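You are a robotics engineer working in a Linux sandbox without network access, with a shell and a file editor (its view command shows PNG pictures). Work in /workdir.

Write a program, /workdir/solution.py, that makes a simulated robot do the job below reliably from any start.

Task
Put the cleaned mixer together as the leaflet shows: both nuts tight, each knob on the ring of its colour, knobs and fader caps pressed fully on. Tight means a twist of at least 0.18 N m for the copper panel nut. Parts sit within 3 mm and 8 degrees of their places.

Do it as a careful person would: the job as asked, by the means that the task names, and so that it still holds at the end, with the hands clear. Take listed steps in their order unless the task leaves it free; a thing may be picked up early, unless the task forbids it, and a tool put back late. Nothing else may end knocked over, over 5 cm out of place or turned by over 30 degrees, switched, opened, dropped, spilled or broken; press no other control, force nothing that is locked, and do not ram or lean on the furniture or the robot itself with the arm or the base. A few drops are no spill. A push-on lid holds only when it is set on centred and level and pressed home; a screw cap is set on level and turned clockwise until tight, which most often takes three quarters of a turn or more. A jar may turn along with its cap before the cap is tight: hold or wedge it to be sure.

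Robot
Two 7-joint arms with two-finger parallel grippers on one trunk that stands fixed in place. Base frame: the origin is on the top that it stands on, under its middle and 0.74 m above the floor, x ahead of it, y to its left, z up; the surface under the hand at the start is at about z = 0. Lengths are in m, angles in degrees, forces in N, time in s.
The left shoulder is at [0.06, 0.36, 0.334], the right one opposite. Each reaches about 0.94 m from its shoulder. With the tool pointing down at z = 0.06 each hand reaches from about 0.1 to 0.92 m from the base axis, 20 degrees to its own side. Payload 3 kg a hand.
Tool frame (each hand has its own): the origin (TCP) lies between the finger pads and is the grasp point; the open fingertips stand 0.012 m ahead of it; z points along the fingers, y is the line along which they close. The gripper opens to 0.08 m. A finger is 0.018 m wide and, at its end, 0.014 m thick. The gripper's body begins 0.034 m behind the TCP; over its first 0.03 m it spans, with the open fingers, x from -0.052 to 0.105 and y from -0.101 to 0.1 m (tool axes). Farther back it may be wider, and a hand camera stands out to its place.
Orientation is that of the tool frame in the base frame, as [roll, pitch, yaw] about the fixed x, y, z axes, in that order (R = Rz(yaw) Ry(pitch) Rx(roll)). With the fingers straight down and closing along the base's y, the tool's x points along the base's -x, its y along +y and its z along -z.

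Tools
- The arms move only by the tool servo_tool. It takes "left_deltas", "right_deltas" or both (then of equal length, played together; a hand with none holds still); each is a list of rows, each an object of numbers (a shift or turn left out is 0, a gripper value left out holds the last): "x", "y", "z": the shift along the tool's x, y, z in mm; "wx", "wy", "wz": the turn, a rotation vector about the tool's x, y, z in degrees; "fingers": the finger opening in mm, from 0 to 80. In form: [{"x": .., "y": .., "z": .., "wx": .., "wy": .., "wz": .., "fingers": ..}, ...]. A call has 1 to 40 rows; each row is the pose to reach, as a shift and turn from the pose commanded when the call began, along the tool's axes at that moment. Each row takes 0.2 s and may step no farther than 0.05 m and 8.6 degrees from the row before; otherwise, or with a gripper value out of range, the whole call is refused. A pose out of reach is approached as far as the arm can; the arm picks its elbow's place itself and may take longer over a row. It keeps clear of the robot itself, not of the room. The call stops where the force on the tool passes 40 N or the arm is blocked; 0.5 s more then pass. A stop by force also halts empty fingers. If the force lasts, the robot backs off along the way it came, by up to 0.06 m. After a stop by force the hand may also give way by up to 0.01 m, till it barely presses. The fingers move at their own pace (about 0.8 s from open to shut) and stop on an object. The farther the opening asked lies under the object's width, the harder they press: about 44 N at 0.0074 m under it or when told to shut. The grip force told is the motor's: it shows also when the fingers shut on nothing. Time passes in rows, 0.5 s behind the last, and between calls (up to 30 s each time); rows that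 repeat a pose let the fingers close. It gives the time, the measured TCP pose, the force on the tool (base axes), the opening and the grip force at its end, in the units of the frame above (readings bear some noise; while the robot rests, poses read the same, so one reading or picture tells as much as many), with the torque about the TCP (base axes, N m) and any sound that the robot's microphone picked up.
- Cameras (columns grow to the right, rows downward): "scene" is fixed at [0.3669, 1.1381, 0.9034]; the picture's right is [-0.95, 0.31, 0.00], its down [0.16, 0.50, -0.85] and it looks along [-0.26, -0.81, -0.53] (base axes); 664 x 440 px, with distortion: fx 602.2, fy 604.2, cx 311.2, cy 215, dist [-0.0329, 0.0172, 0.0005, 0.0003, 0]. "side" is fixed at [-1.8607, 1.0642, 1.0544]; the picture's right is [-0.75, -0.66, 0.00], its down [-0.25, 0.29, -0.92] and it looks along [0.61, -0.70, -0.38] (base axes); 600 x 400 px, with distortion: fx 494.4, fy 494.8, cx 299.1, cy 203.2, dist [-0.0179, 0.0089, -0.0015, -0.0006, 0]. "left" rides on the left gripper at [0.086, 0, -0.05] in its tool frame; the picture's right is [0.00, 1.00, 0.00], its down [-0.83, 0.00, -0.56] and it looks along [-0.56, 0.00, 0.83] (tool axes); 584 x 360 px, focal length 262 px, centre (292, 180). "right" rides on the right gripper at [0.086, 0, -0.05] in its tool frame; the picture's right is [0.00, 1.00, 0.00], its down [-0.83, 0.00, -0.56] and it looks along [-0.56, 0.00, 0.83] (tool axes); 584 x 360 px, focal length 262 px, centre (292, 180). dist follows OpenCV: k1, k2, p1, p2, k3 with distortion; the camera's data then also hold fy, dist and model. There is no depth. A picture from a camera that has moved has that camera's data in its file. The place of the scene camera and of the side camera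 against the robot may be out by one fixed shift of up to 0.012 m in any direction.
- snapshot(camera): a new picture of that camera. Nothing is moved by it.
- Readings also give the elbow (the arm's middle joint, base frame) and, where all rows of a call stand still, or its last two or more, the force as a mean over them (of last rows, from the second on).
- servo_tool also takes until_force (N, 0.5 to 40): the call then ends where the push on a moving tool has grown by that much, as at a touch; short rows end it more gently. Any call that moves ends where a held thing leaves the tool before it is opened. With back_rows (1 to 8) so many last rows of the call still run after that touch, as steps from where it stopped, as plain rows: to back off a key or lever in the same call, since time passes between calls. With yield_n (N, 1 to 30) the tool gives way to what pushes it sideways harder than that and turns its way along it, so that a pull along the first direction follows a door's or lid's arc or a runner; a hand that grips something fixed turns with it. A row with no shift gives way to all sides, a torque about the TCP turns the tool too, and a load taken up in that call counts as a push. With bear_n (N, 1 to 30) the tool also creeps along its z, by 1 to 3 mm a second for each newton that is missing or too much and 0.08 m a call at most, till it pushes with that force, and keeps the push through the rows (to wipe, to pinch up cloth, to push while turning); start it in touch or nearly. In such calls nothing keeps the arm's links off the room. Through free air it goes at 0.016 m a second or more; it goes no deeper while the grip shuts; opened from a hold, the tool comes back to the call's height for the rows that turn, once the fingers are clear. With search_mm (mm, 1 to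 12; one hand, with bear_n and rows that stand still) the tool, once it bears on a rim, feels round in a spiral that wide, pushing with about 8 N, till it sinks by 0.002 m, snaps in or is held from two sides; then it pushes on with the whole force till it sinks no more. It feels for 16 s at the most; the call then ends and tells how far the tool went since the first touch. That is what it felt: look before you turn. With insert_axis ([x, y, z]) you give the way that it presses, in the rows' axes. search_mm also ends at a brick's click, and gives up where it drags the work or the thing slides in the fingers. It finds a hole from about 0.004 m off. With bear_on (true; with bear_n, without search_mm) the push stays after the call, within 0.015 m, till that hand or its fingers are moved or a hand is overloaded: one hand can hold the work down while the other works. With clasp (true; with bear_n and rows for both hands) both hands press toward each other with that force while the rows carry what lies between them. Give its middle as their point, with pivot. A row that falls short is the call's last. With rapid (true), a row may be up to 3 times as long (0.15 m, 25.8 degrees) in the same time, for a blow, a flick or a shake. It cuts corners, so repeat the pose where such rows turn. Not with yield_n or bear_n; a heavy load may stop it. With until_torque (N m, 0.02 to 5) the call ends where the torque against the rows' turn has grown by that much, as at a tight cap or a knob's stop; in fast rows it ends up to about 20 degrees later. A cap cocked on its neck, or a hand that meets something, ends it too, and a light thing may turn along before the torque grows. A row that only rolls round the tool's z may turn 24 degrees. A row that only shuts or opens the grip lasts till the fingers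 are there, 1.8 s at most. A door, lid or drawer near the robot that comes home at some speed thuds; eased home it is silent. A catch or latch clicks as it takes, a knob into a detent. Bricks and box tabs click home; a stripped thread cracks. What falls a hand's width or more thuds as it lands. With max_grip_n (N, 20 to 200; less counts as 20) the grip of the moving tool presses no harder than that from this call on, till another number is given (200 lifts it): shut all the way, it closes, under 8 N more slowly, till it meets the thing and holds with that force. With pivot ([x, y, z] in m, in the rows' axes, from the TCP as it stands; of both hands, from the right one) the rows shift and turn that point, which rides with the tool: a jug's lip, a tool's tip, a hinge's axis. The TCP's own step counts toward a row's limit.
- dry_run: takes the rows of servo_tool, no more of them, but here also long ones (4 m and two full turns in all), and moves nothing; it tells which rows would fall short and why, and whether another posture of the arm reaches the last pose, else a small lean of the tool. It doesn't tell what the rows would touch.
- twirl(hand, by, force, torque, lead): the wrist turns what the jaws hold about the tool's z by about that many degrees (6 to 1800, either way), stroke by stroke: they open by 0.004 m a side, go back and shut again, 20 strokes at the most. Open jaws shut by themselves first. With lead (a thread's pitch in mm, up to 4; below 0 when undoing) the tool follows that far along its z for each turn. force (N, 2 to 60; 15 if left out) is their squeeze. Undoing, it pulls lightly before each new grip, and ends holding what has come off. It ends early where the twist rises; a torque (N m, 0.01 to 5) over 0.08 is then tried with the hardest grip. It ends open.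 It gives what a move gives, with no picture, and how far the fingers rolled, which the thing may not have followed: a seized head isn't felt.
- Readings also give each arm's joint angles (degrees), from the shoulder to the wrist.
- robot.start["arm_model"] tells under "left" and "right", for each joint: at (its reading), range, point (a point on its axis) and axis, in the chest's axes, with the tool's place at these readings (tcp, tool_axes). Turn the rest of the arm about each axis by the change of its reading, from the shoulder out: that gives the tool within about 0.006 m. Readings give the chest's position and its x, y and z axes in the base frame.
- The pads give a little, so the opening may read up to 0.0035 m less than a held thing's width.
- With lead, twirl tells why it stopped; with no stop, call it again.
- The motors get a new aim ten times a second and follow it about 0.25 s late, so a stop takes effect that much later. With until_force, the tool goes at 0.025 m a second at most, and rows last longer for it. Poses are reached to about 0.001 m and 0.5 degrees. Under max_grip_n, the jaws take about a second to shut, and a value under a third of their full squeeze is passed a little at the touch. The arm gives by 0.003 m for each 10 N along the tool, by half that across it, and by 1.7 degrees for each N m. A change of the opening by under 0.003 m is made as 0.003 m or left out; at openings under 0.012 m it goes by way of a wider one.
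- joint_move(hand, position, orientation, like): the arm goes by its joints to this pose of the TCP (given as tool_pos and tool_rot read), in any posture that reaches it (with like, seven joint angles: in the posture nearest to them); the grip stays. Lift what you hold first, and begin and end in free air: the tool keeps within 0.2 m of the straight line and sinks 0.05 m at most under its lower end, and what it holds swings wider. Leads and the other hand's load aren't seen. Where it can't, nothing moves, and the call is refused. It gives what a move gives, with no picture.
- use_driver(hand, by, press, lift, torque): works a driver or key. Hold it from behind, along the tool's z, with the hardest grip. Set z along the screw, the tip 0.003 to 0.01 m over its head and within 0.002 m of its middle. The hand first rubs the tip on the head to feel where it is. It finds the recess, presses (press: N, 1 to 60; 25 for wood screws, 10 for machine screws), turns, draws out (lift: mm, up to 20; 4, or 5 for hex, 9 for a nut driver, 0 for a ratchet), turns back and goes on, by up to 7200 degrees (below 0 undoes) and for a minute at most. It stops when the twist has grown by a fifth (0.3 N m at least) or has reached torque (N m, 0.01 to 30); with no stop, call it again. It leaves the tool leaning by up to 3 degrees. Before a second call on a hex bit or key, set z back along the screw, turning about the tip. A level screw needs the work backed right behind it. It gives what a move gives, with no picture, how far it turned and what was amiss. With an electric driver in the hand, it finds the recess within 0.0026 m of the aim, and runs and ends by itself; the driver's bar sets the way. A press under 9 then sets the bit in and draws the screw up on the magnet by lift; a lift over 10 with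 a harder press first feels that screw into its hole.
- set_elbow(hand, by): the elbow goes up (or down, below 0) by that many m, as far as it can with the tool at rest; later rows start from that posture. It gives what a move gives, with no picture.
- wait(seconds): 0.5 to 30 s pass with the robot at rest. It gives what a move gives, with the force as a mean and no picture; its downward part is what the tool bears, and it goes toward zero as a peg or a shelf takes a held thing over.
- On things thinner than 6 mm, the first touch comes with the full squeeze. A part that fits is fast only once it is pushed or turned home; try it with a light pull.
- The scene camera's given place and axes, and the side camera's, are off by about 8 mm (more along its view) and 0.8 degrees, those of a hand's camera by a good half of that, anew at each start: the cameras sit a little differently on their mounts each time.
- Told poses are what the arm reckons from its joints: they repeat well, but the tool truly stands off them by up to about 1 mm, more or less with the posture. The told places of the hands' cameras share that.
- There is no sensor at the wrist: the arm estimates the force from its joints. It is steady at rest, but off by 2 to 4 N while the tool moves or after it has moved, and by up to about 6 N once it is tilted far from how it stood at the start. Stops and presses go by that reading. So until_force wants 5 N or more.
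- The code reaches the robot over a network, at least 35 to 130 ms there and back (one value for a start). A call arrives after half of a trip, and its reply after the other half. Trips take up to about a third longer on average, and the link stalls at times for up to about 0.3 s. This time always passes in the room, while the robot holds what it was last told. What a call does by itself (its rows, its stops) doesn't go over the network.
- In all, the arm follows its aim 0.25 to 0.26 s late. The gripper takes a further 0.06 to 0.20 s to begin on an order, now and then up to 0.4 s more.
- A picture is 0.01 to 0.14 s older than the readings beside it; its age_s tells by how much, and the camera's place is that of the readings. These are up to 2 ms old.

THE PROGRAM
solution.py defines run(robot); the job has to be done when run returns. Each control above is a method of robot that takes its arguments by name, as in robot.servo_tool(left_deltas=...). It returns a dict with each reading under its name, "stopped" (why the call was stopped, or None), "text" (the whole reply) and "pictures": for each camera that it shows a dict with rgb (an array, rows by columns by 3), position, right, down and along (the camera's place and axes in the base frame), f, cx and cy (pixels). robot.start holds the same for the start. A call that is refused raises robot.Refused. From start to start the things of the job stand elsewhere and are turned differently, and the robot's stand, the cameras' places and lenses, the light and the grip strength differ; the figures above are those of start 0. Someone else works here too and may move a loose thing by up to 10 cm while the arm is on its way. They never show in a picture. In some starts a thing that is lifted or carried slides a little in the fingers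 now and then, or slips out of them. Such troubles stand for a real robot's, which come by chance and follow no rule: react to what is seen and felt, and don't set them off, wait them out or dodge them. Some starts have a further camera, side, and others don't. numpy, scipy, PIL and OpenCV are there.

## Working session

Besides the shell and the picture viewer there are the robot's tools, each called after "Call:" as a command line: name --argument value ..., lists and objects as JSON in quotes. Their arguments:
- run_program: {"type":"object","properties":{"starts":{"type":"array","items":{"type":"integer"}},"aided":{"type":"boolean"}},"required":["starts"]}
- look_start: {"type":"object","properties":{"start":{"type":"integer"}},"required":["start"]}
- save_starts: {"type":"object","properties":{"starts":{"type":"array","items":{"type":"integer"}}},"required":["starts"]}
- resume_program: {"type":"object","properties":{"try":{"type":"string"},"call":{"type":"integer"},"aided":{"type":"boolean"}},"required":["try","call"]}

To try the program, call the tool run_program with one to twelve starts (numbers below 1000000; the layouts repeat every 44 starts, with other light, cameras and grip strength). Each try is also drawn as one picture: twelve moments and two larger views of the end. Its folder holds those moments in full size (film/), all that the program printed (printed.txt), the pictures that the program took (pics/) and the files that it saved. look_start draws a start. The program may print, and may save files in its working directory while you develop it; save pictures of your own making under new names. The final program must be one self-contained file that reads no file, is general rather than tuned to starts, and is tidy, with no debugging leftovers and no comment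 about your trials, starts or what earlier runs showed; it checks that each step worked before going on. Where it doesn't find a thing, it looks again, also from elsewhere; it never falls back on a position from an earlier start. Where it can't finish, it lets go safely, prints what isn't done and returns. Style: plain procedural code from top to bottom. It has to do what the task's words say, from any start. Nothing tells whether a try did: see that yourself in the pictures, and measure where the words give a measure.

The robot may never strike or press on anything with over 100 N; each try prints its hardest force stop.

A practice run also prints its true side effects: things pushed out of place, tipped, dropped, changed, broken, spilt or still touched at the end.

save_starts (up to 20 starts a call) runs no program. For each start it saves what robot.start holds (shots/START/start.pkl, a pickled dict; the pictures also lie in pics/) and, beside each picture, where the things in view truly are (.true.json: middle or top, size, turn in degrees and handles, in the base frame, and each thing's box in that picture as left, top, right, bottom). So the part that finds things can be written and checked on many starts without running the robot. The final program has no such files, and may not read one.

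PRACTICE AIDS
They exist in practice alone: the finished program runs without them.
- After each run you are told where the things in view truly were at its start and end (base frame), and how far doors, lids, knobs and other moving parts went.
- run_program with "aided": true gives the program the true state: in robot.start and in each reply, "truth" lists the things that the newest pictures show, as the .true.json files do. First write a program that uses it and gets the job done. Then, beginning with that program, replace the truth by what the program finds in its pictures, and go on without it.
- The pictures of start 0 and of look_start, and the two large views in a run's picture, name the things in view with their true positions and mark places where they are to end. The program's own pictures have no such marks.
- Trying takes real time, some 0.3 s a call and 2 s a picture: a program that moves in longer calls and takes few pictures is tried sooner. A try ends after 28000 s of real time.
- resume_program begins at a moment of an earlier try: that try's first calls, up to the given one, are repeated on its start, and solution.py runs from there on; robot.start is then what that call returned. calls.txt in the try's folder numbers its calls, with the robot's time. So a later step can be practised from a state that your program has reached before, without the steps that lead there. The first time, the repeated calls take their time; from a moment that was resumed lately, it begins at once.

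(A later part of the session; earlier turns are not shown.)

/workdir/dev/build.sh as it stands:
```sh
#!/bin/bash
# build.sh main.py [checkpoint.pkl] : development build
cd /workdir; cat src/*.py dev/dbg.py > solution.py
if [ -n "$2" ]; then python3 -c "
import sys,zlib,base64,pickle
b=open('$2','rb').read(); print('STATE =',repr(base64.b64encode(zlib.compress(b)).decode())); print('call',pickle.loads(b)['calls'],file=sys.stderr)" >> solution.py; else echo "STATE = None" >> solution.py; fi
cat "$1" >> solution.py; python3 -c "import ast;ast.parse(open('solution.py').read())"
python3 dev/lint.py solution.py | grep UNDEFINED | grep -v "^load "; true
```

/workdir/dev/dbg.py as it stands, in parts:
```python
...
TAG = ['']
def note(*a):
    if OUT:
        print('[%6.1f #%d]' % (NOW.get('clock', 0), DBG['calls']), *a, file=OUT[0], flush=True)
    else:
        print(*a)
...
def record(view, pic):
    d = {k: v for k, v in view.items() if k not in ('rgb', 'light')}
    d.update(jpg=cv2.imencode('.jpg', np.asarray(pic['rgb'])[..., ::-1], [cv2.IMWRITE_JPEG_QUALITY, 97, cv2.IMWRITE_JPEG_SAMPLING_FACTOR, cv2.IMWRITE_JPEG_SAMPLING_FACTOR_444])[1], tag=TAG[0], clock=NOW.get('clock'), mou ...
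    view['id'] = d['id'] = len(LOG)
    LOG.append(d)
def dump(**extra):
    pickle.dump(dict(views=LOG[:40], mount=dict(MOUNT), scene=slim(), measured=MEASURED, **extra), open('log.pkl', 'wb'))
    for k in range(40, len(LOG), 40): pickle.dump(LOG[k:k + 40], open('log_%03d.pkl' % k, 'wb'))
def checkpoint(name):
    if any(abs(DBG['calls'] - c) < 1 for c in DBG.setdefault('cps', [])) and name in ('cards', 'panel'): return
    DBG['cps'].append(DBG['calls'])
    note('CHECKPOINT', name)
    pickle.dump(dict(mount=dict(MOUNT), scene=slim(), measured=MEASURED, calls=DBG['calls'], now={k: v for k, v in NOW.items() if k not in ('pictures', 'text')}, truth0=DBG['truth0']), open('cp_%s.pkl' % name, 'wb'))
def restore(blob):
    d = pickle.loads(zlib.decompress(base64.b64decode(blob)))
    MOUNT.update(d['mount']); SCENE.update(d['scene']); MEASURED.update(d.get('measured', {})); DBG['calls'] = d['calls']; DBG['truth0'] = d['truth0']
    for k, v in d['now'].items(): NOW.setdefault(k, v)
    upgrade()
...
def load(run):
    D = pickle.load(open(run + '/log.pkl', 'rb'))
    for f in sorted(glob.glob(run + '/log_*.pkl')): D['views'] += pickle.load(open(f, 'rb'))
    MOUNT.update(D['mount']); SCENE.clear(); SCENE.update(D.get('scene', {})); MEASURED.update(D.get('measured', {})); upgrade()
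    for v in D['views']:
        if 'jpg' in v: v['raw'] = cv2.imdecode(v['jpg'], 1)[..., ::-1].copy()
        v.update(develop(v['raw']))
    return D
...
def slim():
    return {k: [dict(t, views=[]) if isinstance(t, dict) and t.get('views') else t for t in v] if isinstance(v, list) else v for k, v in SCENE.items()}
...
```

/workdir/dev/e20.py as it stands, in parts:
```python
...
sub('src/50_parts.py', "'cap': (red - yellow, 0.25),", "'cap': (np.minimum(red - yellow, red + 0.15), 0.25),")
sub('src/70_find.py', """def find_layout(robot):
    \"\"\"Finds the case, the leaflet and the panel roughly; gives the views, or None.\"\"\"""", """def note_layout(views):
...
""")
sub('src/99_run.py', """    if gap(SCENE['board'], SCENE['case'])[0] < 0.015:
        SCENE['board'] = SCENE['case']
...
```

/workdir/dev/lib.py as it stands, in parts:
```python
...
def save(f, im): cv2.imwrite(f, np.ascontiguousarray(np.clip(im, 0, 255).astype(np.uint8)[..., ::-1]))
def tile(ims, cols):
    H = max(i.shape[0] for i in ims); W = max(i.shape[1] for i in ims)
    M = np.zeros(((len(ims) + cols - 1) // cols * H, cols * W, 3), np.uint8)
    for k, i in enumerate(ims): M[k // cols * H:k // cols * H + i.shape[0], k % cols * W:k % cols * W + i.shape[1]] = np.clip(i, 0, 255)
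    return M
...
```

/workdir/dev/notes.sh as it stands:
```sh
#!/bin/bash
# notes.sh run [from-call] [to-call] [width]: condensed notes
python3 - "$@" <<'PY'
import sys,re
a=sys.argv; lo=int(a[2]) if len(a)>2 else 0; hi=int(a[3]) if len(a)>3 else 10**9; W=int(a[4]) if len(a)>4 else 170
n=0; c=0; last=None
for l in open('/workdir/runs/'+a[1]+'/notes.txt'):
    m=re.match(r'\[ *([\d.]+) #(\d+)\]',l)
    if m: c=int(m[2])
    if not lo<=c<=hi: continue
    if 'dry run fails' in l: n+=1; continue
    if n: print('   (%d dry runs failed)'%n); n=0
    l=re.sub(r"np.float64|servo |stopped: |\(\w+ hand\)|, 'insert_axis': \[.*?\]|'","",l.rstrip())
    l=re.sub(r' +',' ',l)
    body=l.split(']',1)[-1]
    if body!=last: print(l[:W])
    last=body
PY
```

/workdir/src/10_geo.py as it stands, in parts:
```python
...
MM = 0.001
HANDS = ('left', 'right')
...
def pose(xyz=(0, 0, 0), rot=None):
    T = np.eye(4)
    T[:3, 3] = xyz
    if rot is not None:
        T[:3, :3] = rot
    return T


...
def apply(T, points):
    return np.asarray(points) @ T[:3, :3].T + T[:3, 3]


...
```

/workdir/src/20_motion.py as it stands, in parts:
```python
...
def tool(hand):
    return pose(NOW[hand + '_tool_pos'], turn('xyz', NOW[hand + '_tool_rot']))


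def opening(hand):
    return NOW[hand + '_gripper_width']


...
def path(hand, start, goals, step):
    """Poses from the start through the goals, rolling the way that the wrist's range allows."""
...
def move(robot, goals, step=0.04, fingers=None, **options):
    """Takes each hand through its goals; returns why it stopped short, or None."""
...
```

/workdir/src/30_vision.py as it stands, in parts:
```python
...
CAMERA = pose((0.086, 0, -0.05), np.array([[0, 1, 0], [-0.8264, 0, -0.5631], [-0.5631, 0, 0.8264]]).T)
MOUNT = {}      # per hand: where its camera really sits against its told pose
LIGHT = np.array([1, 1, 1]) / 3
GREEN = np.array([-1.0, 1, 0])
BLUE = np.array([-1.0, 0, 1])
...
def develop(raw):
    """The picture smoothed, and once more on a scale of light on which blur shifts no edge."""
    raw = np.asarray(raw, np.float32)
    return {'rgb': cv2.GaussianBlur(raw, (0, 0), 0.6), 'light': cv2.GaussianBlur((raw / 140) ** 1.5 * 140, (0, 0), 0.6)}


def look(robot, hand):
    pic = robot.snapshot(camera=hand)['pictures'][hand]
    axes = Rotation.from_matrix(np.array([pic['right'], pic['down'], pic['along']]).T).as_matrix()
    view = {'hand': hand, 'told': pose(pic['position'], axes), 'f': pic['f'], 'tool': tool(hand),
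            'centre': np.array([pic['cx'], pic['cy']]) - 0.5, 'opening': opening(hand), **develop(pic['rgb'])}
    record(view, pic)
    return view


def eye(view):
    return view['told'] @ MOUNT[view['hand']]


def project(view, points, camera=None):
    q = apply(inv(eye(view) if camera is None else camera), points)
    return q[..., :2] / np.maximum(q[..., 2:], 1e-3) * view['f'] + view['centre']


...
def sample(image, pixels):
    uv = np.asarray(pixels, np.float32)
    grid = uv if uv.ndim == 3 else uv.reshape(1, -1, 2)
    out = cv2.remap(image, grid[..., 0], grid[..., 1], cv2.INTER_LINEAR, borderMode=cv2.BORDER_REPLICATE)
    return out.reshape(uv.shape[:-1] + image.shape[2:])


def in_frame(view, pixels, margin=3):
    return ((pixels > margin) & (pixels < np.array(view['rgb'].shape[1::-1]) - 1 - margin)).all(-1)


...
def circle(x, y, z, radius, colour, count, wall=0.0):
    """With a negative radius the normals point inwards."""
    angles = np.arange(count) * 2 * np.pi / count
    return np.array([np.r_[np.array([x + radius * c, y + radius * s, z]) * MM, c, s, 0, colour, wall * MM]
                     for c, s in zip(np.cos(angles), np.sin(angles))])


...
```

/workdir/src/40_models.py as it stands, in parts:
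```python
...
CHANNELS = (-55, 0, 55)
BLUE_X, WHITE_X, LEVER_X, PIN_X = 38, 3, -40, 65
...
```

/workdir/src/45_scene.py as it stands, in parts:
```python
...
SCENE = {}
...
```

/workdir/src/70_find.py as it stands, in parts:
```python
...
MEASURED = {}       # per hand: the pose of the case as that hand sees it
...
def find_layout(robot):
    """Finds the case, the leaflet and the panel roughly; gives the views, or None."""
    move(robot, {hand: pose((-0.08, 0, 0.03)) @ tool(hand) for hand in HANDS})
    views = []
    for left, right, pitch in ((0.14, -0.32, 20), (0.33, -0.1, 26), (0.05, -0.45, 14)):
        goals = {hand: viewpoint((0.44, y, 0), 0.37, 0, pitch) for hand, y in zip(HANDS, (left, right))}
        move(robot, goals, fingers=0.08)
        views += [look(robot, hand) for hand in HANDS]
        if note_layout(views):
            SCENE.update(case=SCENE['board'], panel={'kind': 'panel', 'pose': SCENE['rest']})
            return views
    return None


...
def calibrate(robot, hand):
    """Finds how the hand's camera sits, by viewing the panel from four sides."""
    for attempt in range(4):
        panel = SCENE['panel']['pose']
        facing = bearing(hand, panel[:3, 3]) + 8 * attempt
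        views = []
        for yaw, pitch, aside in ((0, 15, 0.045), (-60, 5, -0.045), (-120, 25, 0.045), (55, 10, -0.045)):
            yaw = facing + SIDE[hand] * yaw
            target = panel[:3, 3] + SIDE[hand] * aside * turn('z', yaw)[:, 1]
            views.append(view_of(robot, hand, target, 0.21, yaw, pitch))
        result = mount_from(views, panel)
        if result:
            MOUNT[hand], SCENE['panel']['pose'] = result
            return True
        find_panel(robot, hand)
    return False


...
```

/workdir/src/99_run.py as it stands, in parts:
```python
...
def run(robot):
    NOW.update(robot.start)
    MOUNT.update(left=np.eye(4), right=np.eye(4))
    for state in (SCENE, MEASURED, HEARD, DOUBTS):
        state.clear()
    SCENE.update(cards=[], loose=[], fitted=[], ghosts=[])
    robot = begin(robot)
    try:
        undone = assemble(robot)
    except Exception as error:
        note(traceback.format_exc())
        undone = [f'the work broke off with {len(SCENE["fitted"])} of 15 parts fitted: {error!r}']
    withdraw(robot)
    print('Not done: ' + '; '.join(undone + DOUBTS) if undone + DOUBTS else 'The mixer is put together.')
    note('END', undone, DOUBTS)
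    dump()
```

Call:
save_starts --starts '[308,309,310,311,312,313,314,315,316,317,318,319,320,321,322,323,324,325,326,327]'

```text
shots/308: start.pkl, pics/000_scene.true.json, pics/000_right.true.json, pics/000_left.true.json, pics/000_side.true.json
shots/309: start.pkl, pics/000_scene.true.json, pics/000_right.true.json, pics/000_left.true.json, pics/000_side.true.json
shots/310: start.pkl, pics/000_scene.true.json, pics/000_right.true.json, pics/000_left.true.json, pics/000_side.true.json
shots/311: start.pkl, pics/000_scene.true.json, pics/000_right.true.json, pics/000_left.true.json, pics/000_side.true.json
shots/312: start.pkl, pics/000_scene.true.json, pics/000_right.true.json, pics/000_left.true.json, pics/000_side.true.json
shots/313: start.pkl, pics/000_scene.true.json, pics/000_right.true.json, pics/000_left.true.json, pics/000_side.true.json
shots/314: start.pkl, pics/000_scene.true.json, pics/000_right.true.json, pics/000_left.true.json, pics/000_side.true.json
shots/315: start.pkl, pics/000_scene.true.json, pics/000_right.true.json, pics/000_left.true.json, pics/000_side.true.json
shots/316: start.pkl, pics/000_scene.true.json, pics/000_right.true.json, pics/000_left.true.json, pics/000_side.true.json
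shots/317: start.pkl, pics/000_scene.true.json, pics/000_right.true.json, pics/000_left.true.json, pics/000_side.true.json
shots/318: start.pkl, pics/000_scene.true.json, pics/000_right.true.json, pics/000_left.true.json, pics/000_side.true.json
shots/319: start.pkl, pics/000_scene.true.json, pics/000_right.true.json, pics/000_left.true.json, pics/000_side.true.json
shots/320: start.pkl, pics/000_scene.true.json, pics/000_right.true.json, pics/000_left.true.json, pics/000_side.true.json
shots/321: start.pkl, pics/000_scene.true.json, pics/000_right.true.json, pics/000_left.true.json, pics/000_side.true.json
shots/322: start.pkl, pics/000_scene.true.json, pics/000_right.true.json, pics/000_left.true.json, pics/000_side.true.json
shots/323: start.pkl, pics/000_scene.true.json, pics/000_right.true.json, pics/000_left.true.json, pics/000_side.true.json
shots/324: start.pkl, pics/000_scene.true.json, pics/000_right.true.json, pics/000_left.true.json, pics/000_side.true.json
shots/325: start.pkl, pics/000_scene.true.json, pics/000_right.true.json, pics/000_left.true.json, pics/000_side.true.json
shots/326: start.pkl, pics/000_scene.true.json, pics/000_right.true.json, pics/000_left.true.json, pics/000_side.true.json
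shots/327: start.pkl, pics/000_scene.true.json, pics/000_right.true.json, pics/000_left.true.json, pics/000_side.true.json
```

Call:
save_starts --starts '[328,329,330,331,332,333,334,335,336,337,352,353,354,355,356,357,358,359,360,361]'

```text
shots/328: start.pkl, pics/000_scene.true.json, pics/000_right.true.json, pics/000_left.true.json, pics/000_side.true.json
shots/329: start.pkl, pics/000_scene.true.json, pics/000_right.true.json, pics/000_left.true.json, pics/000_side.true.json
shots/330: start.pkl, pics/000_scene.true.json, pics/000_right.true.json, pics/000_left.true.json, pics/000_side.true.json
shots/331: start.pkl, pics/000_scene.true.json, pics/000_right.true.json, pics/000_left.true.json, pics/000_side.true.json
shots/332: start.pkl, pics/000_scene.true.json, pics/000_right.true.json, pics/000_left.true.json, pics/000_side.true.json
shots/333: start.pkl, pics/000_scene.true.json, pics/000_right.true.json, pics/000_left.true.json, pics/000_side.true.json
shots/334: start.pkl, pics/000_scene.true.json, pics/000_right.true.json, pics/000_left.true.json, pics/000_side.true.json
shots/335: start.pkl, pics/000_scene.true.json, pics/000_right.true.json, pics/000_left.true.json, pics/000_side.true.json
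shots/336: start.pkl, pics/000_scene.true.json, pics/000_right.true.json, pics/000_left.true.json, pics/000_side.true.json
shots/337: start.pkl, pics/000_scene.true.json, pics/000_right.true.json, pics/000_left.true.json, pics/000_side.true.json
shots/352: start.pkl, pics/000_scene.true.json, pics/000_right.true.json, pics/000_left.true.json, pics/000_side.true.json
shots/353: start.pkl, pics/000_scene.true.json, pics/000_right.true.json, pics/000_left.true.json, pics/000_side.true.json
shots/354: start.pkl, pics/000_scene.true.json, pics/000_right.true.json, pics/000_left.true.json, pics/000_side.true.json
shots/355: start.pkl, pics/000_scene.true.json, pics/000_right.true.json, pics/000_left.true.json, pics/000_side.true.json
shots/356: start.pkl, pics/000_scene.true.json, pics/000_right.true.json, pics/000_left.true.json, pics/000_side.true.json
shots/357: start.pkl, pics/000_scene.true.json, pics/000_right.true.json, pics/000_left.true.json, pics/000_side.true.json
shots/358: start.pkl, pics/000_scene.true.json, pics/000_right.true.json, pics/000_left.true.json, pics/000_side.true.json
shots/359: start.pkl, pics/000_scene.true.json, pics/000_right.true.json, pics/000_left.true.json, pics/000_side.true.json
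shots/360: start.pkl, pics/000_scene.true.json, pics/000_right.true.json, pics/000_left.true.json, pics/000_side.true.json
shots/361: start.pkl, pics/000_scene.true.json, pics/000_right.true.json, pics/000_left.true.json, pics/000_side.true.json
```

Call:
save_starts --starts '[362,363,364,365,366,367,368,369,370,371,372,373,374,375,376,377,378,379,380,381]'

```text
shots/362: start.pkl, pics/000_scene.true.json, pics/000_right.true.json, pics/000_left.true.json, pics/000_side.true.json
shots/363: start.pkl, pics/000_scene.true.json, pics/000_right.true.json, pics/000_left.true.json, pics/000_side.true.json
shots/364: start.pkl, pics/000_scene.true.json, pics/000_right.true.json, pics/000_left.true.json, pics/000_side.true.json
shots/365: start.pkl, pics/000_scene.true.json, pics/000_right.true.json, pics/000_left.true.json, pics/000_side.true.json
shots/366: start.pkl, pics/000_scene.true.json, pics/000_right.true.json, pics/000_left.true.json, pics/000_side.true.json
shots/367: start.pkl, pics/000_scene.true.json, pics/000_right.true.json, pics/000_left.true.json, pics/000_side.true.json
shots/368: start.pkl, pics/000_scene.true.json, pics/000_right.true.json, pics/000_left.true.json, pics/000_side.true.json
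shots/369: start.pkl, pics/000_scene.true.json, pics/000_right.true.json, pics/000_left.true.json, pics/000_side.true.json
shots/370: start.pkl, pics/000_scene.true.json, pics/000_right.true.json, pics/000_left.true.json, pics/000_side.true.json
shots/371: start.pkl, pics/000_scene.true.json, pics/000_right.true.json, pics/000_left.true.json, pics/000_side.true.json
shots/372: start.pkl, pics/000_scene.true.json, pics/000_right.true.json, pics/000_left.true.json, pics/000_side.true.json
shots/373: start.pkl, pics/000_scene.true.json, pics/000_right.true.json, pics/000_left.true.json, pics/000_side.true.json
shots/374: start.pkl, pics/000_scene.true.json, pics/000_right.true.json, pics/000_left.true.json, pics/000_side.true.json
shots/375: start.pkl, pics/000_scene.true.json, pics/000_right.true.json, pics/000_left.true.json, pics/000_side.true.json
shots/376: start.pkl, pics/000_scene.true.json, pics/000_right.true.json, pics/000_left.true.json, pics/000_side.true.json
shots/377: start.pkl, pics/000_scene.true.json, pics/000_right.true.json, pics/000_left.true.json, pics/000_side.true.json
shots/378: start.pkl, pics/000_scene.true.json, pics/000_right.true.json, pics/000_left.true.json, pics/000_side.true.json
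shots/379: start.pkl, pics/000_scene.true.json, pics/000_right.true.json, pics/000_left.true.json, pics/000_side.true.json
shots/380: start.pkl, pics/000_scene.true.json, pics/000_right.true.json, pics/000_left.true.json, pics/000_side.true.json
shots/381: start.pkl, pics/000_scene.true.json, pics/000_right.true.json, pics/000_left.true.json, pics/000_side.true.json
```

```bash
cd /workdir && cat > dev/firsts.py <<'E'
exec(open('/workdir/dev/lib.py').read())
import os
F={}
for d in glob.glob('shots/*/pics'): F[int(d.split('/')[1])]=d
for d in sorted(glob.glob('runs/0*/pics')):
    if os.path.exists(d+'/000_left.png') and os.path.exists(d+'/003_left.png'): F.setdefault(int(d.split('start')[1].split('/')[0]),d)
IM={(s,h):cv2.imread(F[s]+'/000_%s.png'%h)[...,::-1] for s in sorted(F) for h in HANDS}
E
cat > /tmp/a.py <<'E'
exec(open('/workdir/dev/firsts.py').read())
print(len(IM), {v.shape for v in IM.values()})
S=np.array(list(IM.values()),np.float32)
m=S.mean(0); 
n=S/S.mean((1,2,3),keepdims=True)
save('/tmp/p.png',cv2.resize(tile([m[230:]*1.5,n.std(0)[230:]*400],1),None,fx=2,fy=2))
E
python3 /tmp/a.py
```

```text
bash:  8846 Killed                     python3 /tmp/a.py
```

View /tmp/p.png

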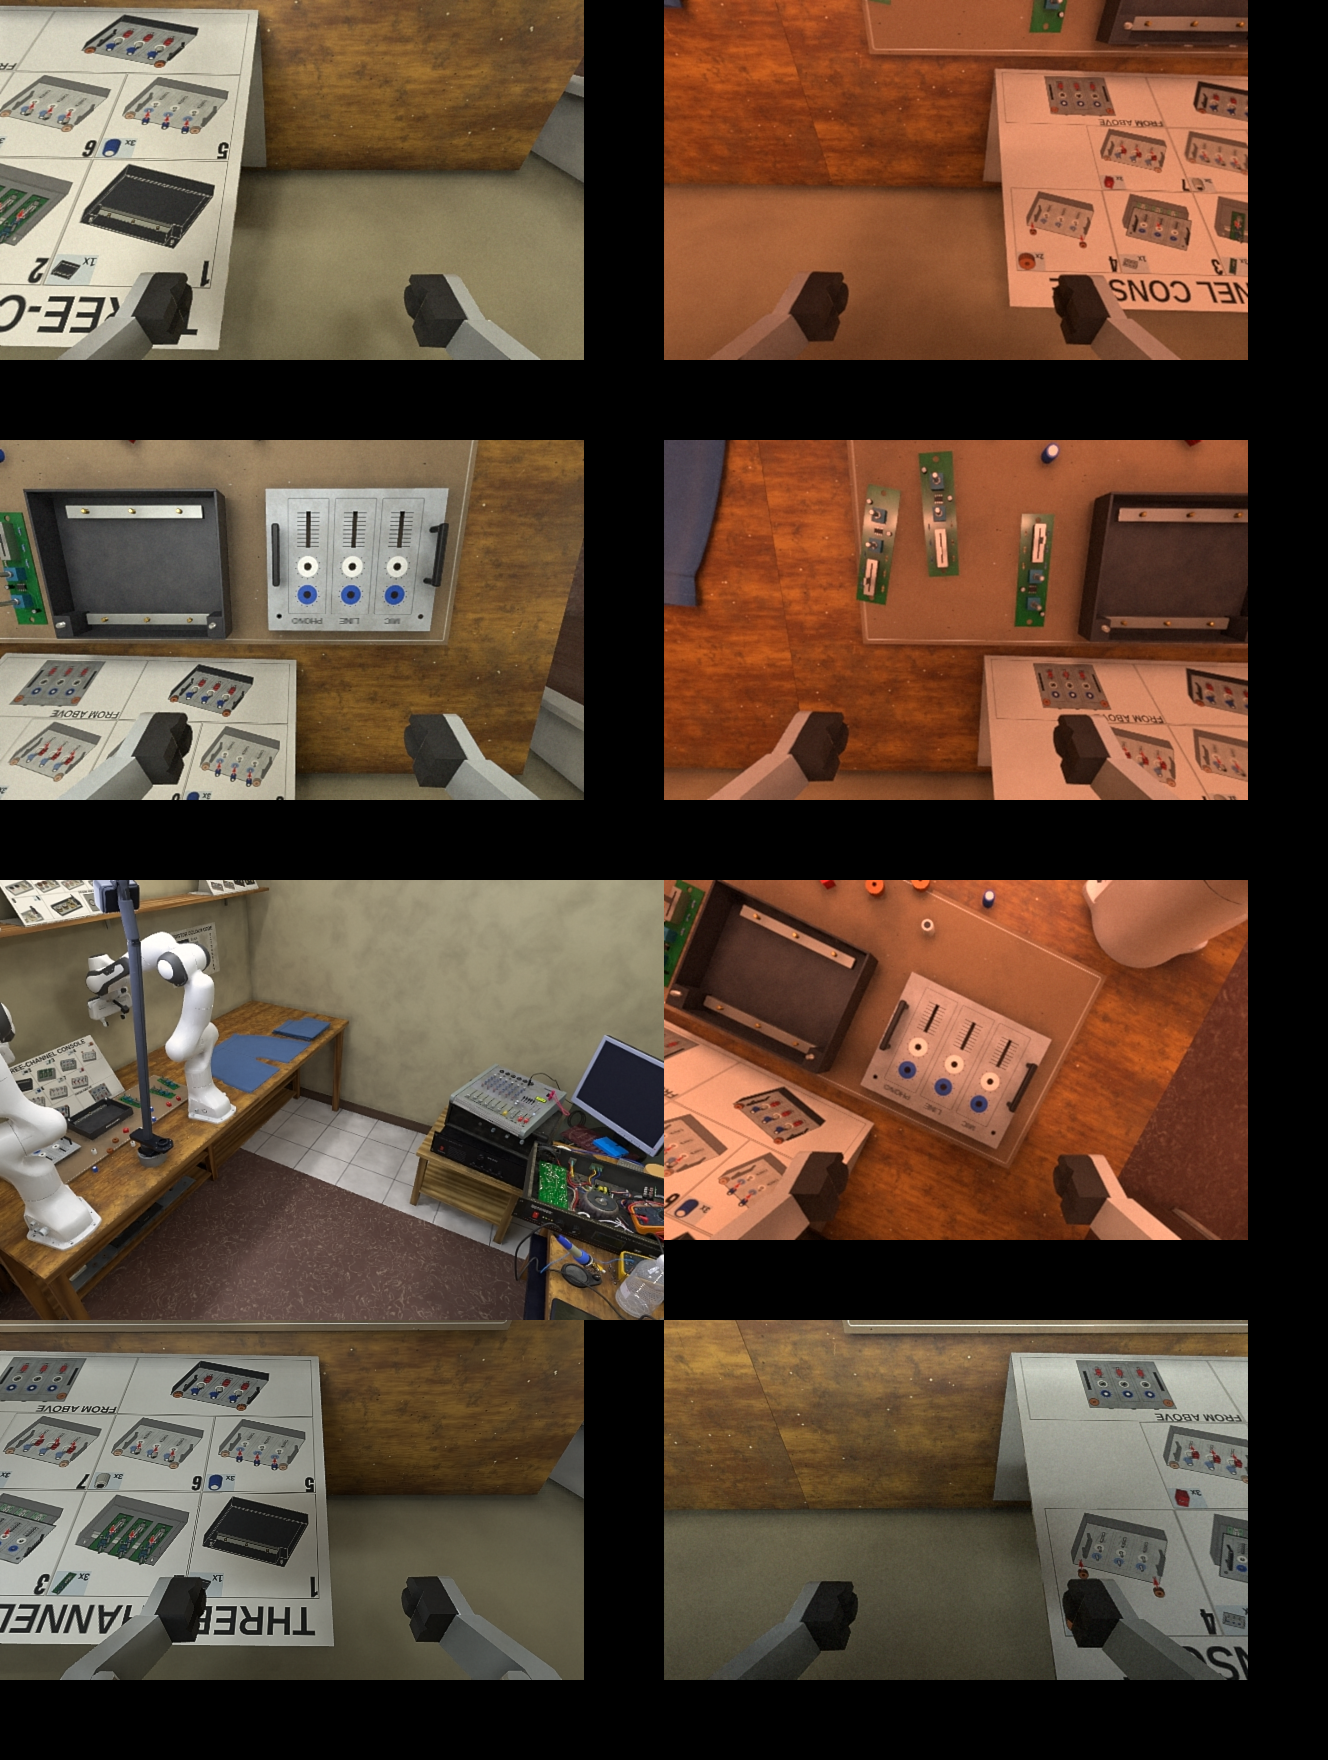

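```bash
cd /workdir && rm /tmp/p.png; cat > /tmp/a.py <<'E'
exec(open('/workdir/dev/firsts.py').read())
print(len(IM), {v.shape for v in IM.values()})
m=0;q=0
for v in IM.values():
    a=np.float32(v[230:])/v.mean()*100; m=m+a/len(IM); q=q+a*a/len(IM)
im=cv2.resize(tile([m*1.3,np.sqrt(q-m*m)*4],1),None,fx=2,fy=2)
view={'f':262,'centre':np.array([291.5,179.5])}
pts=np.array([(10,s*(40+y),z) for s in (-1,1) for y,z in product((7,10,13),(-14,-17,-20,-23,-26))])*MM
for p in project(view,pts,CAMERA): cv2.circle(im,(int(p[0]*2),int((p[1]-230)*2)),2,(255,0,0),-1)
save('/tmp/p.png',im)
E
python3 /tmp/a.py
```

```text
496 {(360, 584, 3)}
```

View /tmp/p.png

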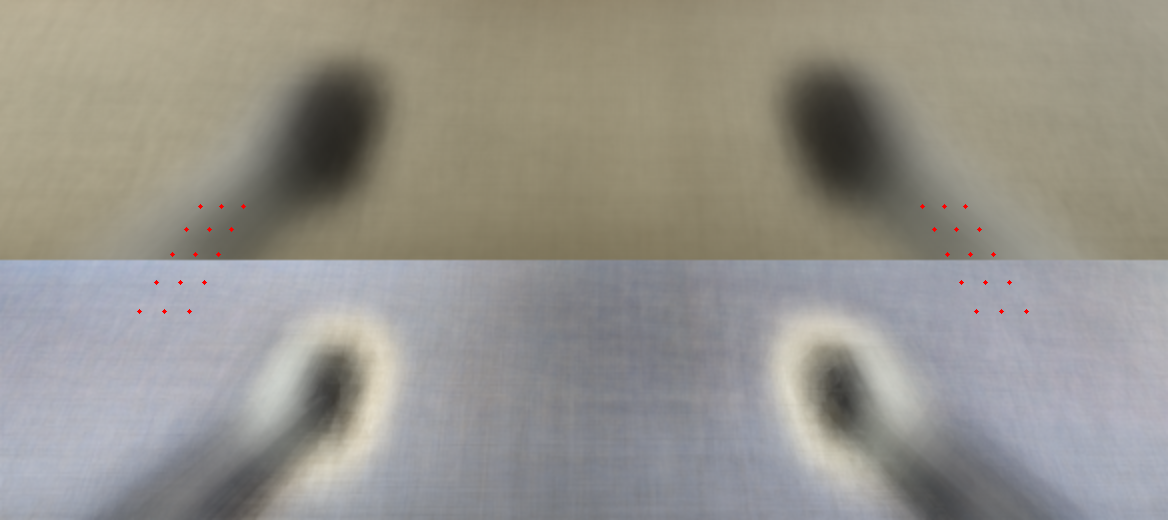

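```bash
cd /workdir && cat > /tmp/a.py <<'E'
exec(open('/workdir/dev/firsts.py').read())
import json
C=pickle.load(open('/tmp/casts.pkl','rb'))
pts=np.array([(10,s*(40+y),z) for s in (-1,1) for y,z in product((7,8,9,10,11,12,13),(-13,-14,-15,-16,-17,-18))])*MM
R={}
for (s,h),v in IM.items():
    J=json.load(open(F[s]+'/000_%s.json'%h))
    view={'f':J['f'],'centre':np.array([291.5,179.5])}
    rgb=cv2.GaussianBlur(np.float32(v),(0,0),1.5)
    c=sample(rgb,project(view,pts,CAMERA))
    r=np.median((c+1)/(c[:,1:2]+1),0)
    g=np.float32(v).mean(-1)
    hp=g-cv2.GaussianBlur(g,(0,0),1.5)
    noise=np.percentile(np.sqrt(cv2.blur(hp*hp,(15,15))),10)
    def grad(sg):
        b=cv2.GaussianBlur(g,(0,0),sg) if sg else g
        return np.percentile(np.hypot(cv2.Sobel(b,-1,1,0),cv2.Sobel(b,-1,0,1)),99.5)
    R[s,h]=(r[0],r[2],np.median(c[:,1]),g.mean(),np.percentile(g,98),noise,grad(0)/grad(1.5),J['f'],np.percentile(g,1))
K=list(R); A=np.array([R[k] for k in K])
for i,n in enumerate(('R/G','B/G','finger','mean','p98','noise','sharp','f','p1')):
    o=np.argsort(A[:,i])
    ran=[j for j in o if K[j] in C]
    print(n,np.percentile(A[:,i],[0,1,5,50,95,99,100]),'| run so far',A[ran[0],i].round(2),A[ran[-1],i].round(2))
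    print('   low',[(K[j][0],K[j][1][0],round(float(A[j,i]),2)) for j in o[:6]]); print('   high',[(K[j][0],K[j][1][0],round(float(A[j,i]),2)) for j in o[-6:]])
d=np.array([[np.median(C[k][1],0)[0]/np.median(C[k][1],0)[1]/R[k][0],np.median(C[k][1],0)[2]/np.median(C[k][1],0)[1]/R[k][1]] for k in C if k in R])
print(len(d),np.percentile(d,[0,5,50,95,100],axis=0))
pickle.dump(R,open('/tmp/R.pkl','wb'))
E
python3 /tmp/a.py
```

```text
R/G [0.87 0.92 0.95 1.   1.06 1.09 1.55] | run so far 0.91 1.55
   low [(353, 'r', 0.87), (57, 'r', 0.91), (45, 'r', 0.91), (95, 'l', 0.91), (11, 'r', 0.91), (327, 'r', 0.92)]
   high [(367, 'r', 1.09), (359, 'r', 1.09), (228, 'l', 1.1), (273, 'l', 1.1), (59, 'r', 1.13), (106, 'r', 1.55)]
B/G [0.74 0.82 0.85 0.92 0.99 1.01 1.04] | run so far 0.74 1.01
   low [(106, 'r', 0.74), (237, 'l', 0.82), (140, 'l', 0.82), (239, 'r', 0.82), (13, 'l', 0.82), (4, 'l', 0.82)]
   high [(369, 'l', 1.01), (113, 'r', 1.01), (159, 'l', 1.01), (202, 'r', 1.01), (353, 'r', 1.03), (157, 'l', 1.04)]
finger [ 44.7   53.96  65.04  88.53 131.62 147.31 168.41] | run so far 44.7 164.48
   low [(90, 'r', 44.7), (240, 'l', 48.56), (61, 'l', 51.13), (7, 'l', 53.8), (62, 'r', 53.81), (332, 'r', 53.97)]
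   high [(248, 'l', 147.24), (177, 'l', 148.65), (159, 'r', 157.63), (14, 'l', 164.48), (224, 'l', 164.84), (283, 'l', 168.41)]
mean [ 62.08  71.61  79.99  99.01 123.57 131.24 146.99] | run so far 62.11 131.22
   low [(231, 'r', 62.08), (61, 'l', 62.11), (321, 'l', 67.87), (354, 'l', 70.82), (90, 'r', 71.49), (200, 'r', 71.61)]
   high [(3, 'r', 131.22), (203, 'l', 131.52), (141, 'r', 137.81), (378, 'l', 139.6), (267, 'r', 146.39), (159, 'r', 146.99)]
p98 [125.67 135.98 151.33 188.17 231.42 246.37 255.  ] | run so far 136.67 247.33
   low [(237, 'r', 125.67), (310, 'r', 131.33), (200, 'r', 132.0), (231, 'r', 132.0), (329, 'r', 135.67), (190, 'r', 136.0)]
   high [(179, 'r', 246.33), (145, 'l', 247.0), (18, 'l', 247.33), (267, 'r', 250.0), (159, 'r', 253.67), (378, 'l', 255.0)]
noise [0.5  0.52 0.55 0.99 1.93 2.01 2.09] | run so far 0.5 2.05
   low [(6, 'l', 0.5), (314, 'l', 0.51), (337, 'r', 0.51), (317, 'r', 0.51), (50, 'l', 0.52), (203, 'r', 0.52)]
   high [(248, 'l', 2.01), (271, 'r', 2.02), (14, 'r', 2.03), (47, 'r', 2.05), (291, 'l', 2.05), (364, 'r', 2.09)]
sharp [1.42 1.58 1.66 2.09 2.52 2.61 2.72] | run so far 1.42 2.72
   low [(104, 'r', 1.42), (5, 'r', 1.46), (332, 'l', 1.55), (268, 'l', 1.56), (275, 'r', 1.57), (358, 'r', 1.58)]
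   high [(159, 'l', 2.61), (103, 'r', 2.63), (269, 'l', 2.63), (356, 'r', 2.64), (186, 'r', 2.67), (47, 'r', 2.72)]
f [261.6 261.6 261.6 261.6 261.6 261.6 261.6] | run so far 261.6 261.6
   low [(0, 'l', 261.6), (0, 'r', 261.6), (1, 'l', 261.6), (1, 'r', 261.6), (2, 'l', 261.6), (2, 'r', 261.6)]
   high [(379, 'l', 261.6), (379, 'r', 261.6), (380, 'l', 261.6), (380, 'r', 261.6), (381, 'l', 261.6), (381, 'r', 261.6)]
p1 [10.   11.32 15.   23.   32.33 35.02 37.33] | run so far 10.0 35.0
   low [(3, 'l', 10.0), (5, 'l', 10.33), (95, 'l', 10.33), (90, 'r', 11.0), (61, 'l', 11.0), (143, 'l', 11.33)]
   high [(14, 'l', 35.0), (267, 'r', 35.33), (148, 'r', 35.33), (283, 'l', 36.33), (17, 'l', 36.67), (203, 'l', 37.33)]
132 [[0.95 1.  ]
 [0.95 1.03]
 [0.98 1.07]
 [0.99 1.13]
 [1.   1.21]]
```

```bash
cd /workdir && cp -r src old/src_041 && cat dev/edit.py && cat > /tmp/e.py <<'E'
import re
def sub(f,a,b):
    s=open(f).read(); assert s.count(a)==1,(f,a,s.count(a)); open(f,'w').write(s.replace(a,b))
sub('src/30_vision.py',"LIGHT = np.array([1, 1, 1]) / 3\n","GAINS = {}      # per hand: the factors that take the colour cast out of its pictures\nLIGHT = np.array([1, 1, 1]) / 3\n")
sub('src/30_vision.py',"""    view = {'hand': hand, 'told': pose(pic['position'], axes), 'f': pic['f'], 'tool': tool(hand),
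            'centre': np.array([pic['cx'], pic['cy']]) - 0.5, 'opening': opening(hand), **develop(pic['rgb'])}
""","""    view = {'hand': hand, 'tool': tool(hand), 'opening': opening(hand), 'told': pose(pic['position'], axes),
            'f': pic['f'], 'centre': np.array([pic['cx'], pic['cy']]) - 0.5, **develop(GAINS[hand] * pic['rgb'])}
""")
sub('src/30_vision.py',"def in_frame(view",'''def white_balance(views, points, slack=0.0):
    """Takes the cast that these white or grey points show out of the hand's further pictures, if it passes the slack."""
    rgb = np.vstack([sample(view['rgb'], project(view, points)) for view in views]) + 1
    gains = np.median(rgb.mean(-1, keepdims=True) / rgb, 0) * (1.01, 1.01, 0.98)
    note('white balance', views[0]['hand'], gains)
    if np.ptp(gains) > slack:
        GAINS[views[0]['hand']] *= gains


def in_frame(view''')
sub('src/70_find.py',"""    move(robot, {hand: pose((-0.08, 0, 0.03)) @ tool(hand) for hand in HANDS})
    views = []
""","""    move(robot, {hand: pose((-0.08, 0, 0.03)) @ tool(hand) for hand in HANDS}, fingers=0.08)
    on_fingers = np.array([(10, side * y, z) for side, y, z in product((-1, 1), range(47, 54), range(-18, -12))]) * MM
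    for hand in HANDS:
        white_balance([look(robot, hand)], apply(tool(hand), on_fingers), 0.3)
    views = []
""")
sub('src/70_find.py',"""            MOUNT[hand], SCENE['panel']['pose'] = result
""","""            MOUNT[hand], SCENE['panel']['pose'] = result
            on_rings = np.vstack([circle(WHITE_X, y, 0, 9, LIGHT, 8)[:, :3] for y in CHANNELS])
            white_balance(views, apply(SCENE['panel']['pose'], on_rings))
""")
sub('src/70_find.py','''"""Finds how the hand's camera sits, by viewing the panel from four sides."""''','''"""Finds how the hand's camera sits and how it shows white, by viewing the panel from four sides."""''')
sub('src/99_run.py',"""    MOUNT.update(left=np.eye(4), right=np.eye(4))
""","""    MOUNT.update(left=np.eye(4), right=np.eye(4))
    GAINS.update(left=np.ones(3), right=np.ones(3))
""")
sub('dev/dbg.py',"tag=TAG[0],","gains=GAINS[view['hand']].copy(), tag=TAG[0],")
sub('dev/dbg.py',"v.update(develop(v['raw']))","v['raw'] = np.clip(v['raw'] * v.get('gains', 1), 0, 255).astype(np.uint8); v.update(develop(v['raw']))")
sub('dev/dbg.py',"pickle.dump(dict(mount=dict(MOUNT), scene=slim(), measured=MEASURED, calls","pickle.dump(dict(gains=GAINS, mount=dict(MOUNT), scene=slim(), measured=MEASURED, calls")
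sub('dev/dbg.py',"    MOUNT.update(d['mount']); SCENE.update(d['scene'])","    GAINS.update(d.get('gains', {})); MOUNT.update(d['mount']); SCENE.update(d['scene'])")
E
python3 /tmp/e.py && dev/build.sh dev/empty.py; grep -h "twist" runs/041_*/notes.txt | grep -v twirl | cut -c1-100 | head -30; grep -h "40 N\|passed\|blocked" runs/041_start{73,102}/notes.txt | cut -c1-330
```

```text
def sub(f, a, b, n=1):
    s = open(f).read()
    assert s.count(a) >= 1, (f, a)
    open(f, 'w').write(s.replace(a, b) if n == 0 else s.replace(a, b, n))
def cut(f, start, end, new):
    s = open(f).read(); i = s.index(start); j = s.index(end, i) if end else len(s)
    open(f, 'w').write(s[:i] + new + s[j:])
[ 428.7 #223] twist 0.2 [-0.05 -0.13 -0.03  0.08  0.2   0.14  0.16  0.1   0.18  0.11  0.11  0.11  0.
[ 464.6 #258] twist 0.44 [ 0.2   0.16  0.12  0.13  0.41  0.44  0.28  0.17  0.36  0.23 -0.08 -0.07 -0
[ 633.5 #334] twist 0.37 [ 0.37  0.3   0.22  0.3   0.18  0.08 -0.1   0.01  0.15  0.3   0.15  0.22  0
[ 455.9 #226] twist 0.45 [0.42 0.37 0.31 0.27 0.2  0.15 0.14 0.38 0.45 0.34 0.3  0.32 0.27] 25.5
[ 741.9 #352] twist 0.35 [ 0.28  0.27  0.28  0.14 -0.01  0.1   0.07  0.02  0.09  0.09  0.21  0.35  0
[ 436.7 #219] twist 0.39 [ 0.32  0.2   0.25  0.2   0.01 -0.02  0.22  0.06  0.03  0.15  0.39  0.2   0
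[ 638.5 #308] twist 0.33 [ 0.32  0.33  0.13  0.2   0.16  0.03  0.14 -0.06  0.24  0.21  0.26  0.32  0
[ 448.6 #217] twist 0.49 [0.37 0.42 0.49 0.33 0.2  0.29 0.4  0.42 0.42 0.23 0.34 0.32 0.19] 29.8
[ 617.9 #291] twist 0.29 [-0.27 -0.06 -0.02 -0.07  0.03  0.03  0.11  0.03 -0.02 -0.02 -0.1   0.09  0
[ 449.4 #215] twist 0.31 [ 0.05  0.31  0.29  0.2   0.04 -0.06  0.11  0.06 -0.1  -0.01  0.11  0.16  0
[ 621.8 #287] twist 0.33 [ 0.12  0.15  0.01  0.2   0.22  0.33  0.15  0.01  0.04 -0.15  0.    0.15  0
[ 449.4 #235] twist 0.49 [ 0.36  0.49  0.32  0.23  0.21  0.16  0.16  0.03 -0.09  0.21  0.32  0.48  0
[ 624.9 #310] twist 0.38 [ 0.37  0.21  0.25  0.18  0.32  0.26  0.18  0.08 -0.02  0.01  0.35  0.38  0
[ 528.8 #265] twist 0.51 [ 0.51  0.39 -0.02 -0.01  0.12 -0.09  0.24  0.5   0.16  0.18  0.1   0.33  0
[ 699.2 #340] twist 0.41 [-0.14  0.21  0.13 -0.12  0.03  0.06  0.19  0.12  0.41  0.27  0.27  0.11  0
[ 450.1 #229] twist 0.25 [ 0.25  0.18  0.22 -0.08 -0.03 -0.06 -0.11 -0.17  0.06  0.18  0.23  0.15  0
[ 618.6 #303] twist 0.36 [-0.03 -0.02 -0.11  0.01  0.36  0.31  0.29  0.27  0.31  0.2  -0.01 -0.18 -0
[ 449.8 #218] twist 0.36 [ 0.14  0.12 -0.08  0.04  0.36  0.29  0.15  0.12  0.26  0.01  0.06  0.08 -0
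[ 617.7 #292] twist 0.37 [0.29 0.28 0.11 0.13 0.16 0.08 0.11 0.1  0.04 0.37 0.11 0.06 0.32] 27.2
[ 432.1 #211] twist 0.5 [ 0.18  0.28  0.5   0.24  0.13  0.18  0.11  0.03 -0.27 -0.05  0.15  0.23  0.
[ 597.9 #286] twist 0.37 [ 0.23  0.13  0.04  0.12  0.12  0.15  0.19 -0.03  0.02  0.12  0.25  0.37  0
[ 448.4 #226] twist 0.49 [ 0.34  0.22  0.23  0.2   0.34  0.11  0.04 -0.04  0.18  0.49  0.41  0.17  0
[ 612.3 #300] twist 0.48 [ 0.2   0.33  0.38  0.31 -0.06  0.11  0.2   0.04  0.09  0.2   0.41  0.48  0
[1086.3 #490]   servo ['left'] 2 {} stopped: row 1 (left hand): the force on the tool passed its limit at 40 N (the readings are from after the stop) pos [ 245.3 -305.8   26.6] F [-1.1, -0.5, 0.5] M [0.42, -0.04, 0.18] w 0.0137 27.2
[ 672.3 #354]   servo ['right'] 5 {'bear_n': 28} stopped: row 4 (right hand): the force on the tool passed its limit at 40 N (the readings are from after the stop) pos [453.4 -53.9  69. ] F [-0.5, -1.2, 1.0] M [0.16, 0.02, 0.04] w 0.0151 30.6
```

```bash
cd /workdir && dev/notes.sh 041_start73 478 500 260; echo; dev/notes.sh 041_start102 348 358 260; dev/notes.sh 041_start102 210 262 200
```

```text
[1050.1 #478] [left] 5 {bear_n: 20} None pos [376. 1.2 72.2] F [-6.4, 3.1, 19.8] M [0.43, 0.0, 0.06] w 0.0137 27.0
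[1051.7 #479] [left] 5 {bear_n: 28} None pos [376. 1.5 71.1] F [-7.1, 3.9, 27.3] M [0.58, 0.0, 0.06] w 0.0137 26.9
[1051.7 #479] text: heard: snap
[1051.7 #479] pressed to -0.4 [heard: snap]
[1054.8 #481] CHECKPOINT step10
[1063.5 #482] joint_move {hand: right, position: [0.36, -0.62, 0.28]} None pos [ 359.8 -620.3 279.7] F [0.8, 0.6, 2.6] M [-0.08, -0.06, 0.02] w 0.0306 q [17.3, -39.4, -55.9, 148.0, -36.5, 62.3, 7.6]
[1063.5 #483] grasp cap left (245 -307 27.0 yaw 173 pitch 0) straight cost 7 open 25
[1070.7 #486] agreement 0.83
[1070.7 #486] inspect cap (245.2 -306.0 19.5 | yaw -6.9 tilt 0.0)
[1070.7 #487] grasp cap left (245 -306 27.0 yaw 173 pitch 0) straight cost 7 open 25
[1086.3 #490] [left] 2 {} row 1 : the force on the tool passed its limit at 40 N (the readings are from after the stop) pos [ 245.3 -305.8 26.6] F [-1.1, -0.5, 0.5] M [0.42, -0.04, 0.18] w 0.0137 27.2
[1086.3 #490] gripped 13.7 for 13.0 27.2 off [ 0.11 0.17 -0.4 ]
[1094.8 #494] mixer (415.5 2.1 30.2 | yaw -0.2 tilt 0.4) 1.0
[1094.8 #494] in hand cap [-0. 0. 1.19] 1.0
[1103.5 #498] [left] 22 {until_force: 7} row 19 : touch pos [375.9 56.9 71.7] F [-1.1, -0.4, 0.2] M [0.34, -0.08, -0.07] w 0.0137 26.9
[1103.5 #498] rests at 1.2 [0. 0.]
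[1105.1 #499] [left] 5 {bear_n: 20} None pos [375.9 56.6 70.3] F [-7.8, 2.0, 21.2] M [0.28, 0.04, -0.02] w 0.0137 27.0
[1105.1 #499] text: heard: snap
[1105.1 #499] pressed to -0.2 [heard: snap]

[ 660.7 #348] mixer (415.8 0.9 30.4 | yaw -0.4 tilt 0.2) 0.98
[ 660.7 #348] in hand blue [-0.08 -0.27 -0.39] 1.0
[ 669.5 #352] [right] 22 {until_force: 7} row 21 : touch pos [452.8 -53.7 73.8] F [-0.1, -1.0, 0.3] M [0.29, 0.08, 0.02] w 0.0151 31.2
[ 669.5 #352] rests at 0.8 [0. 0.]
[ 671.0 #353] [right] 5 {bear_n: 20} None pos [453.1 -53.8 72.3] F [-3.7, -2.8, 19.8] M [0.2, 0.09, 0.0] w 0.015 31.0
[ 672.3 #354] [right] 5 {bear_n: 28} row 4 : the force on the tool passed its limit at 40 N (the readings are from after the stop) pos [453.4 -53.9 69. ] F [-0.5, -1.2, 1.0] M [0.16, 0.02, 0.04] w 0.0151 30.6
[ 672.3 #354] text: heard: snap
[ 672.3 #354] pressed to -4.0 [heard: snap]
[ 674.8 #356] CHECKPOINT step3
[ 674.8 #357] grasp blue right (239 170 28.5 yaw 30 pitch 0) straight cost 8 open 28
[ 428.7 #223] twist 0.2 [-0.05 -0.13 -0.03 0.08 0.2 0.14 0.16 0.1 0.18 0.11 0.11 0.11 0.09] 30.9
[ 464.6 #258] twist 0.44 [ 0.2 0.16 0.12 0.13 0.41 0.44 0.28 0.17 0.36 0.23 -0.08 -0.07 -0.06] 31.1
[ 467.1 #260] tight at round 7
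[ 469.6 #262] CHECKPOINT step1
```

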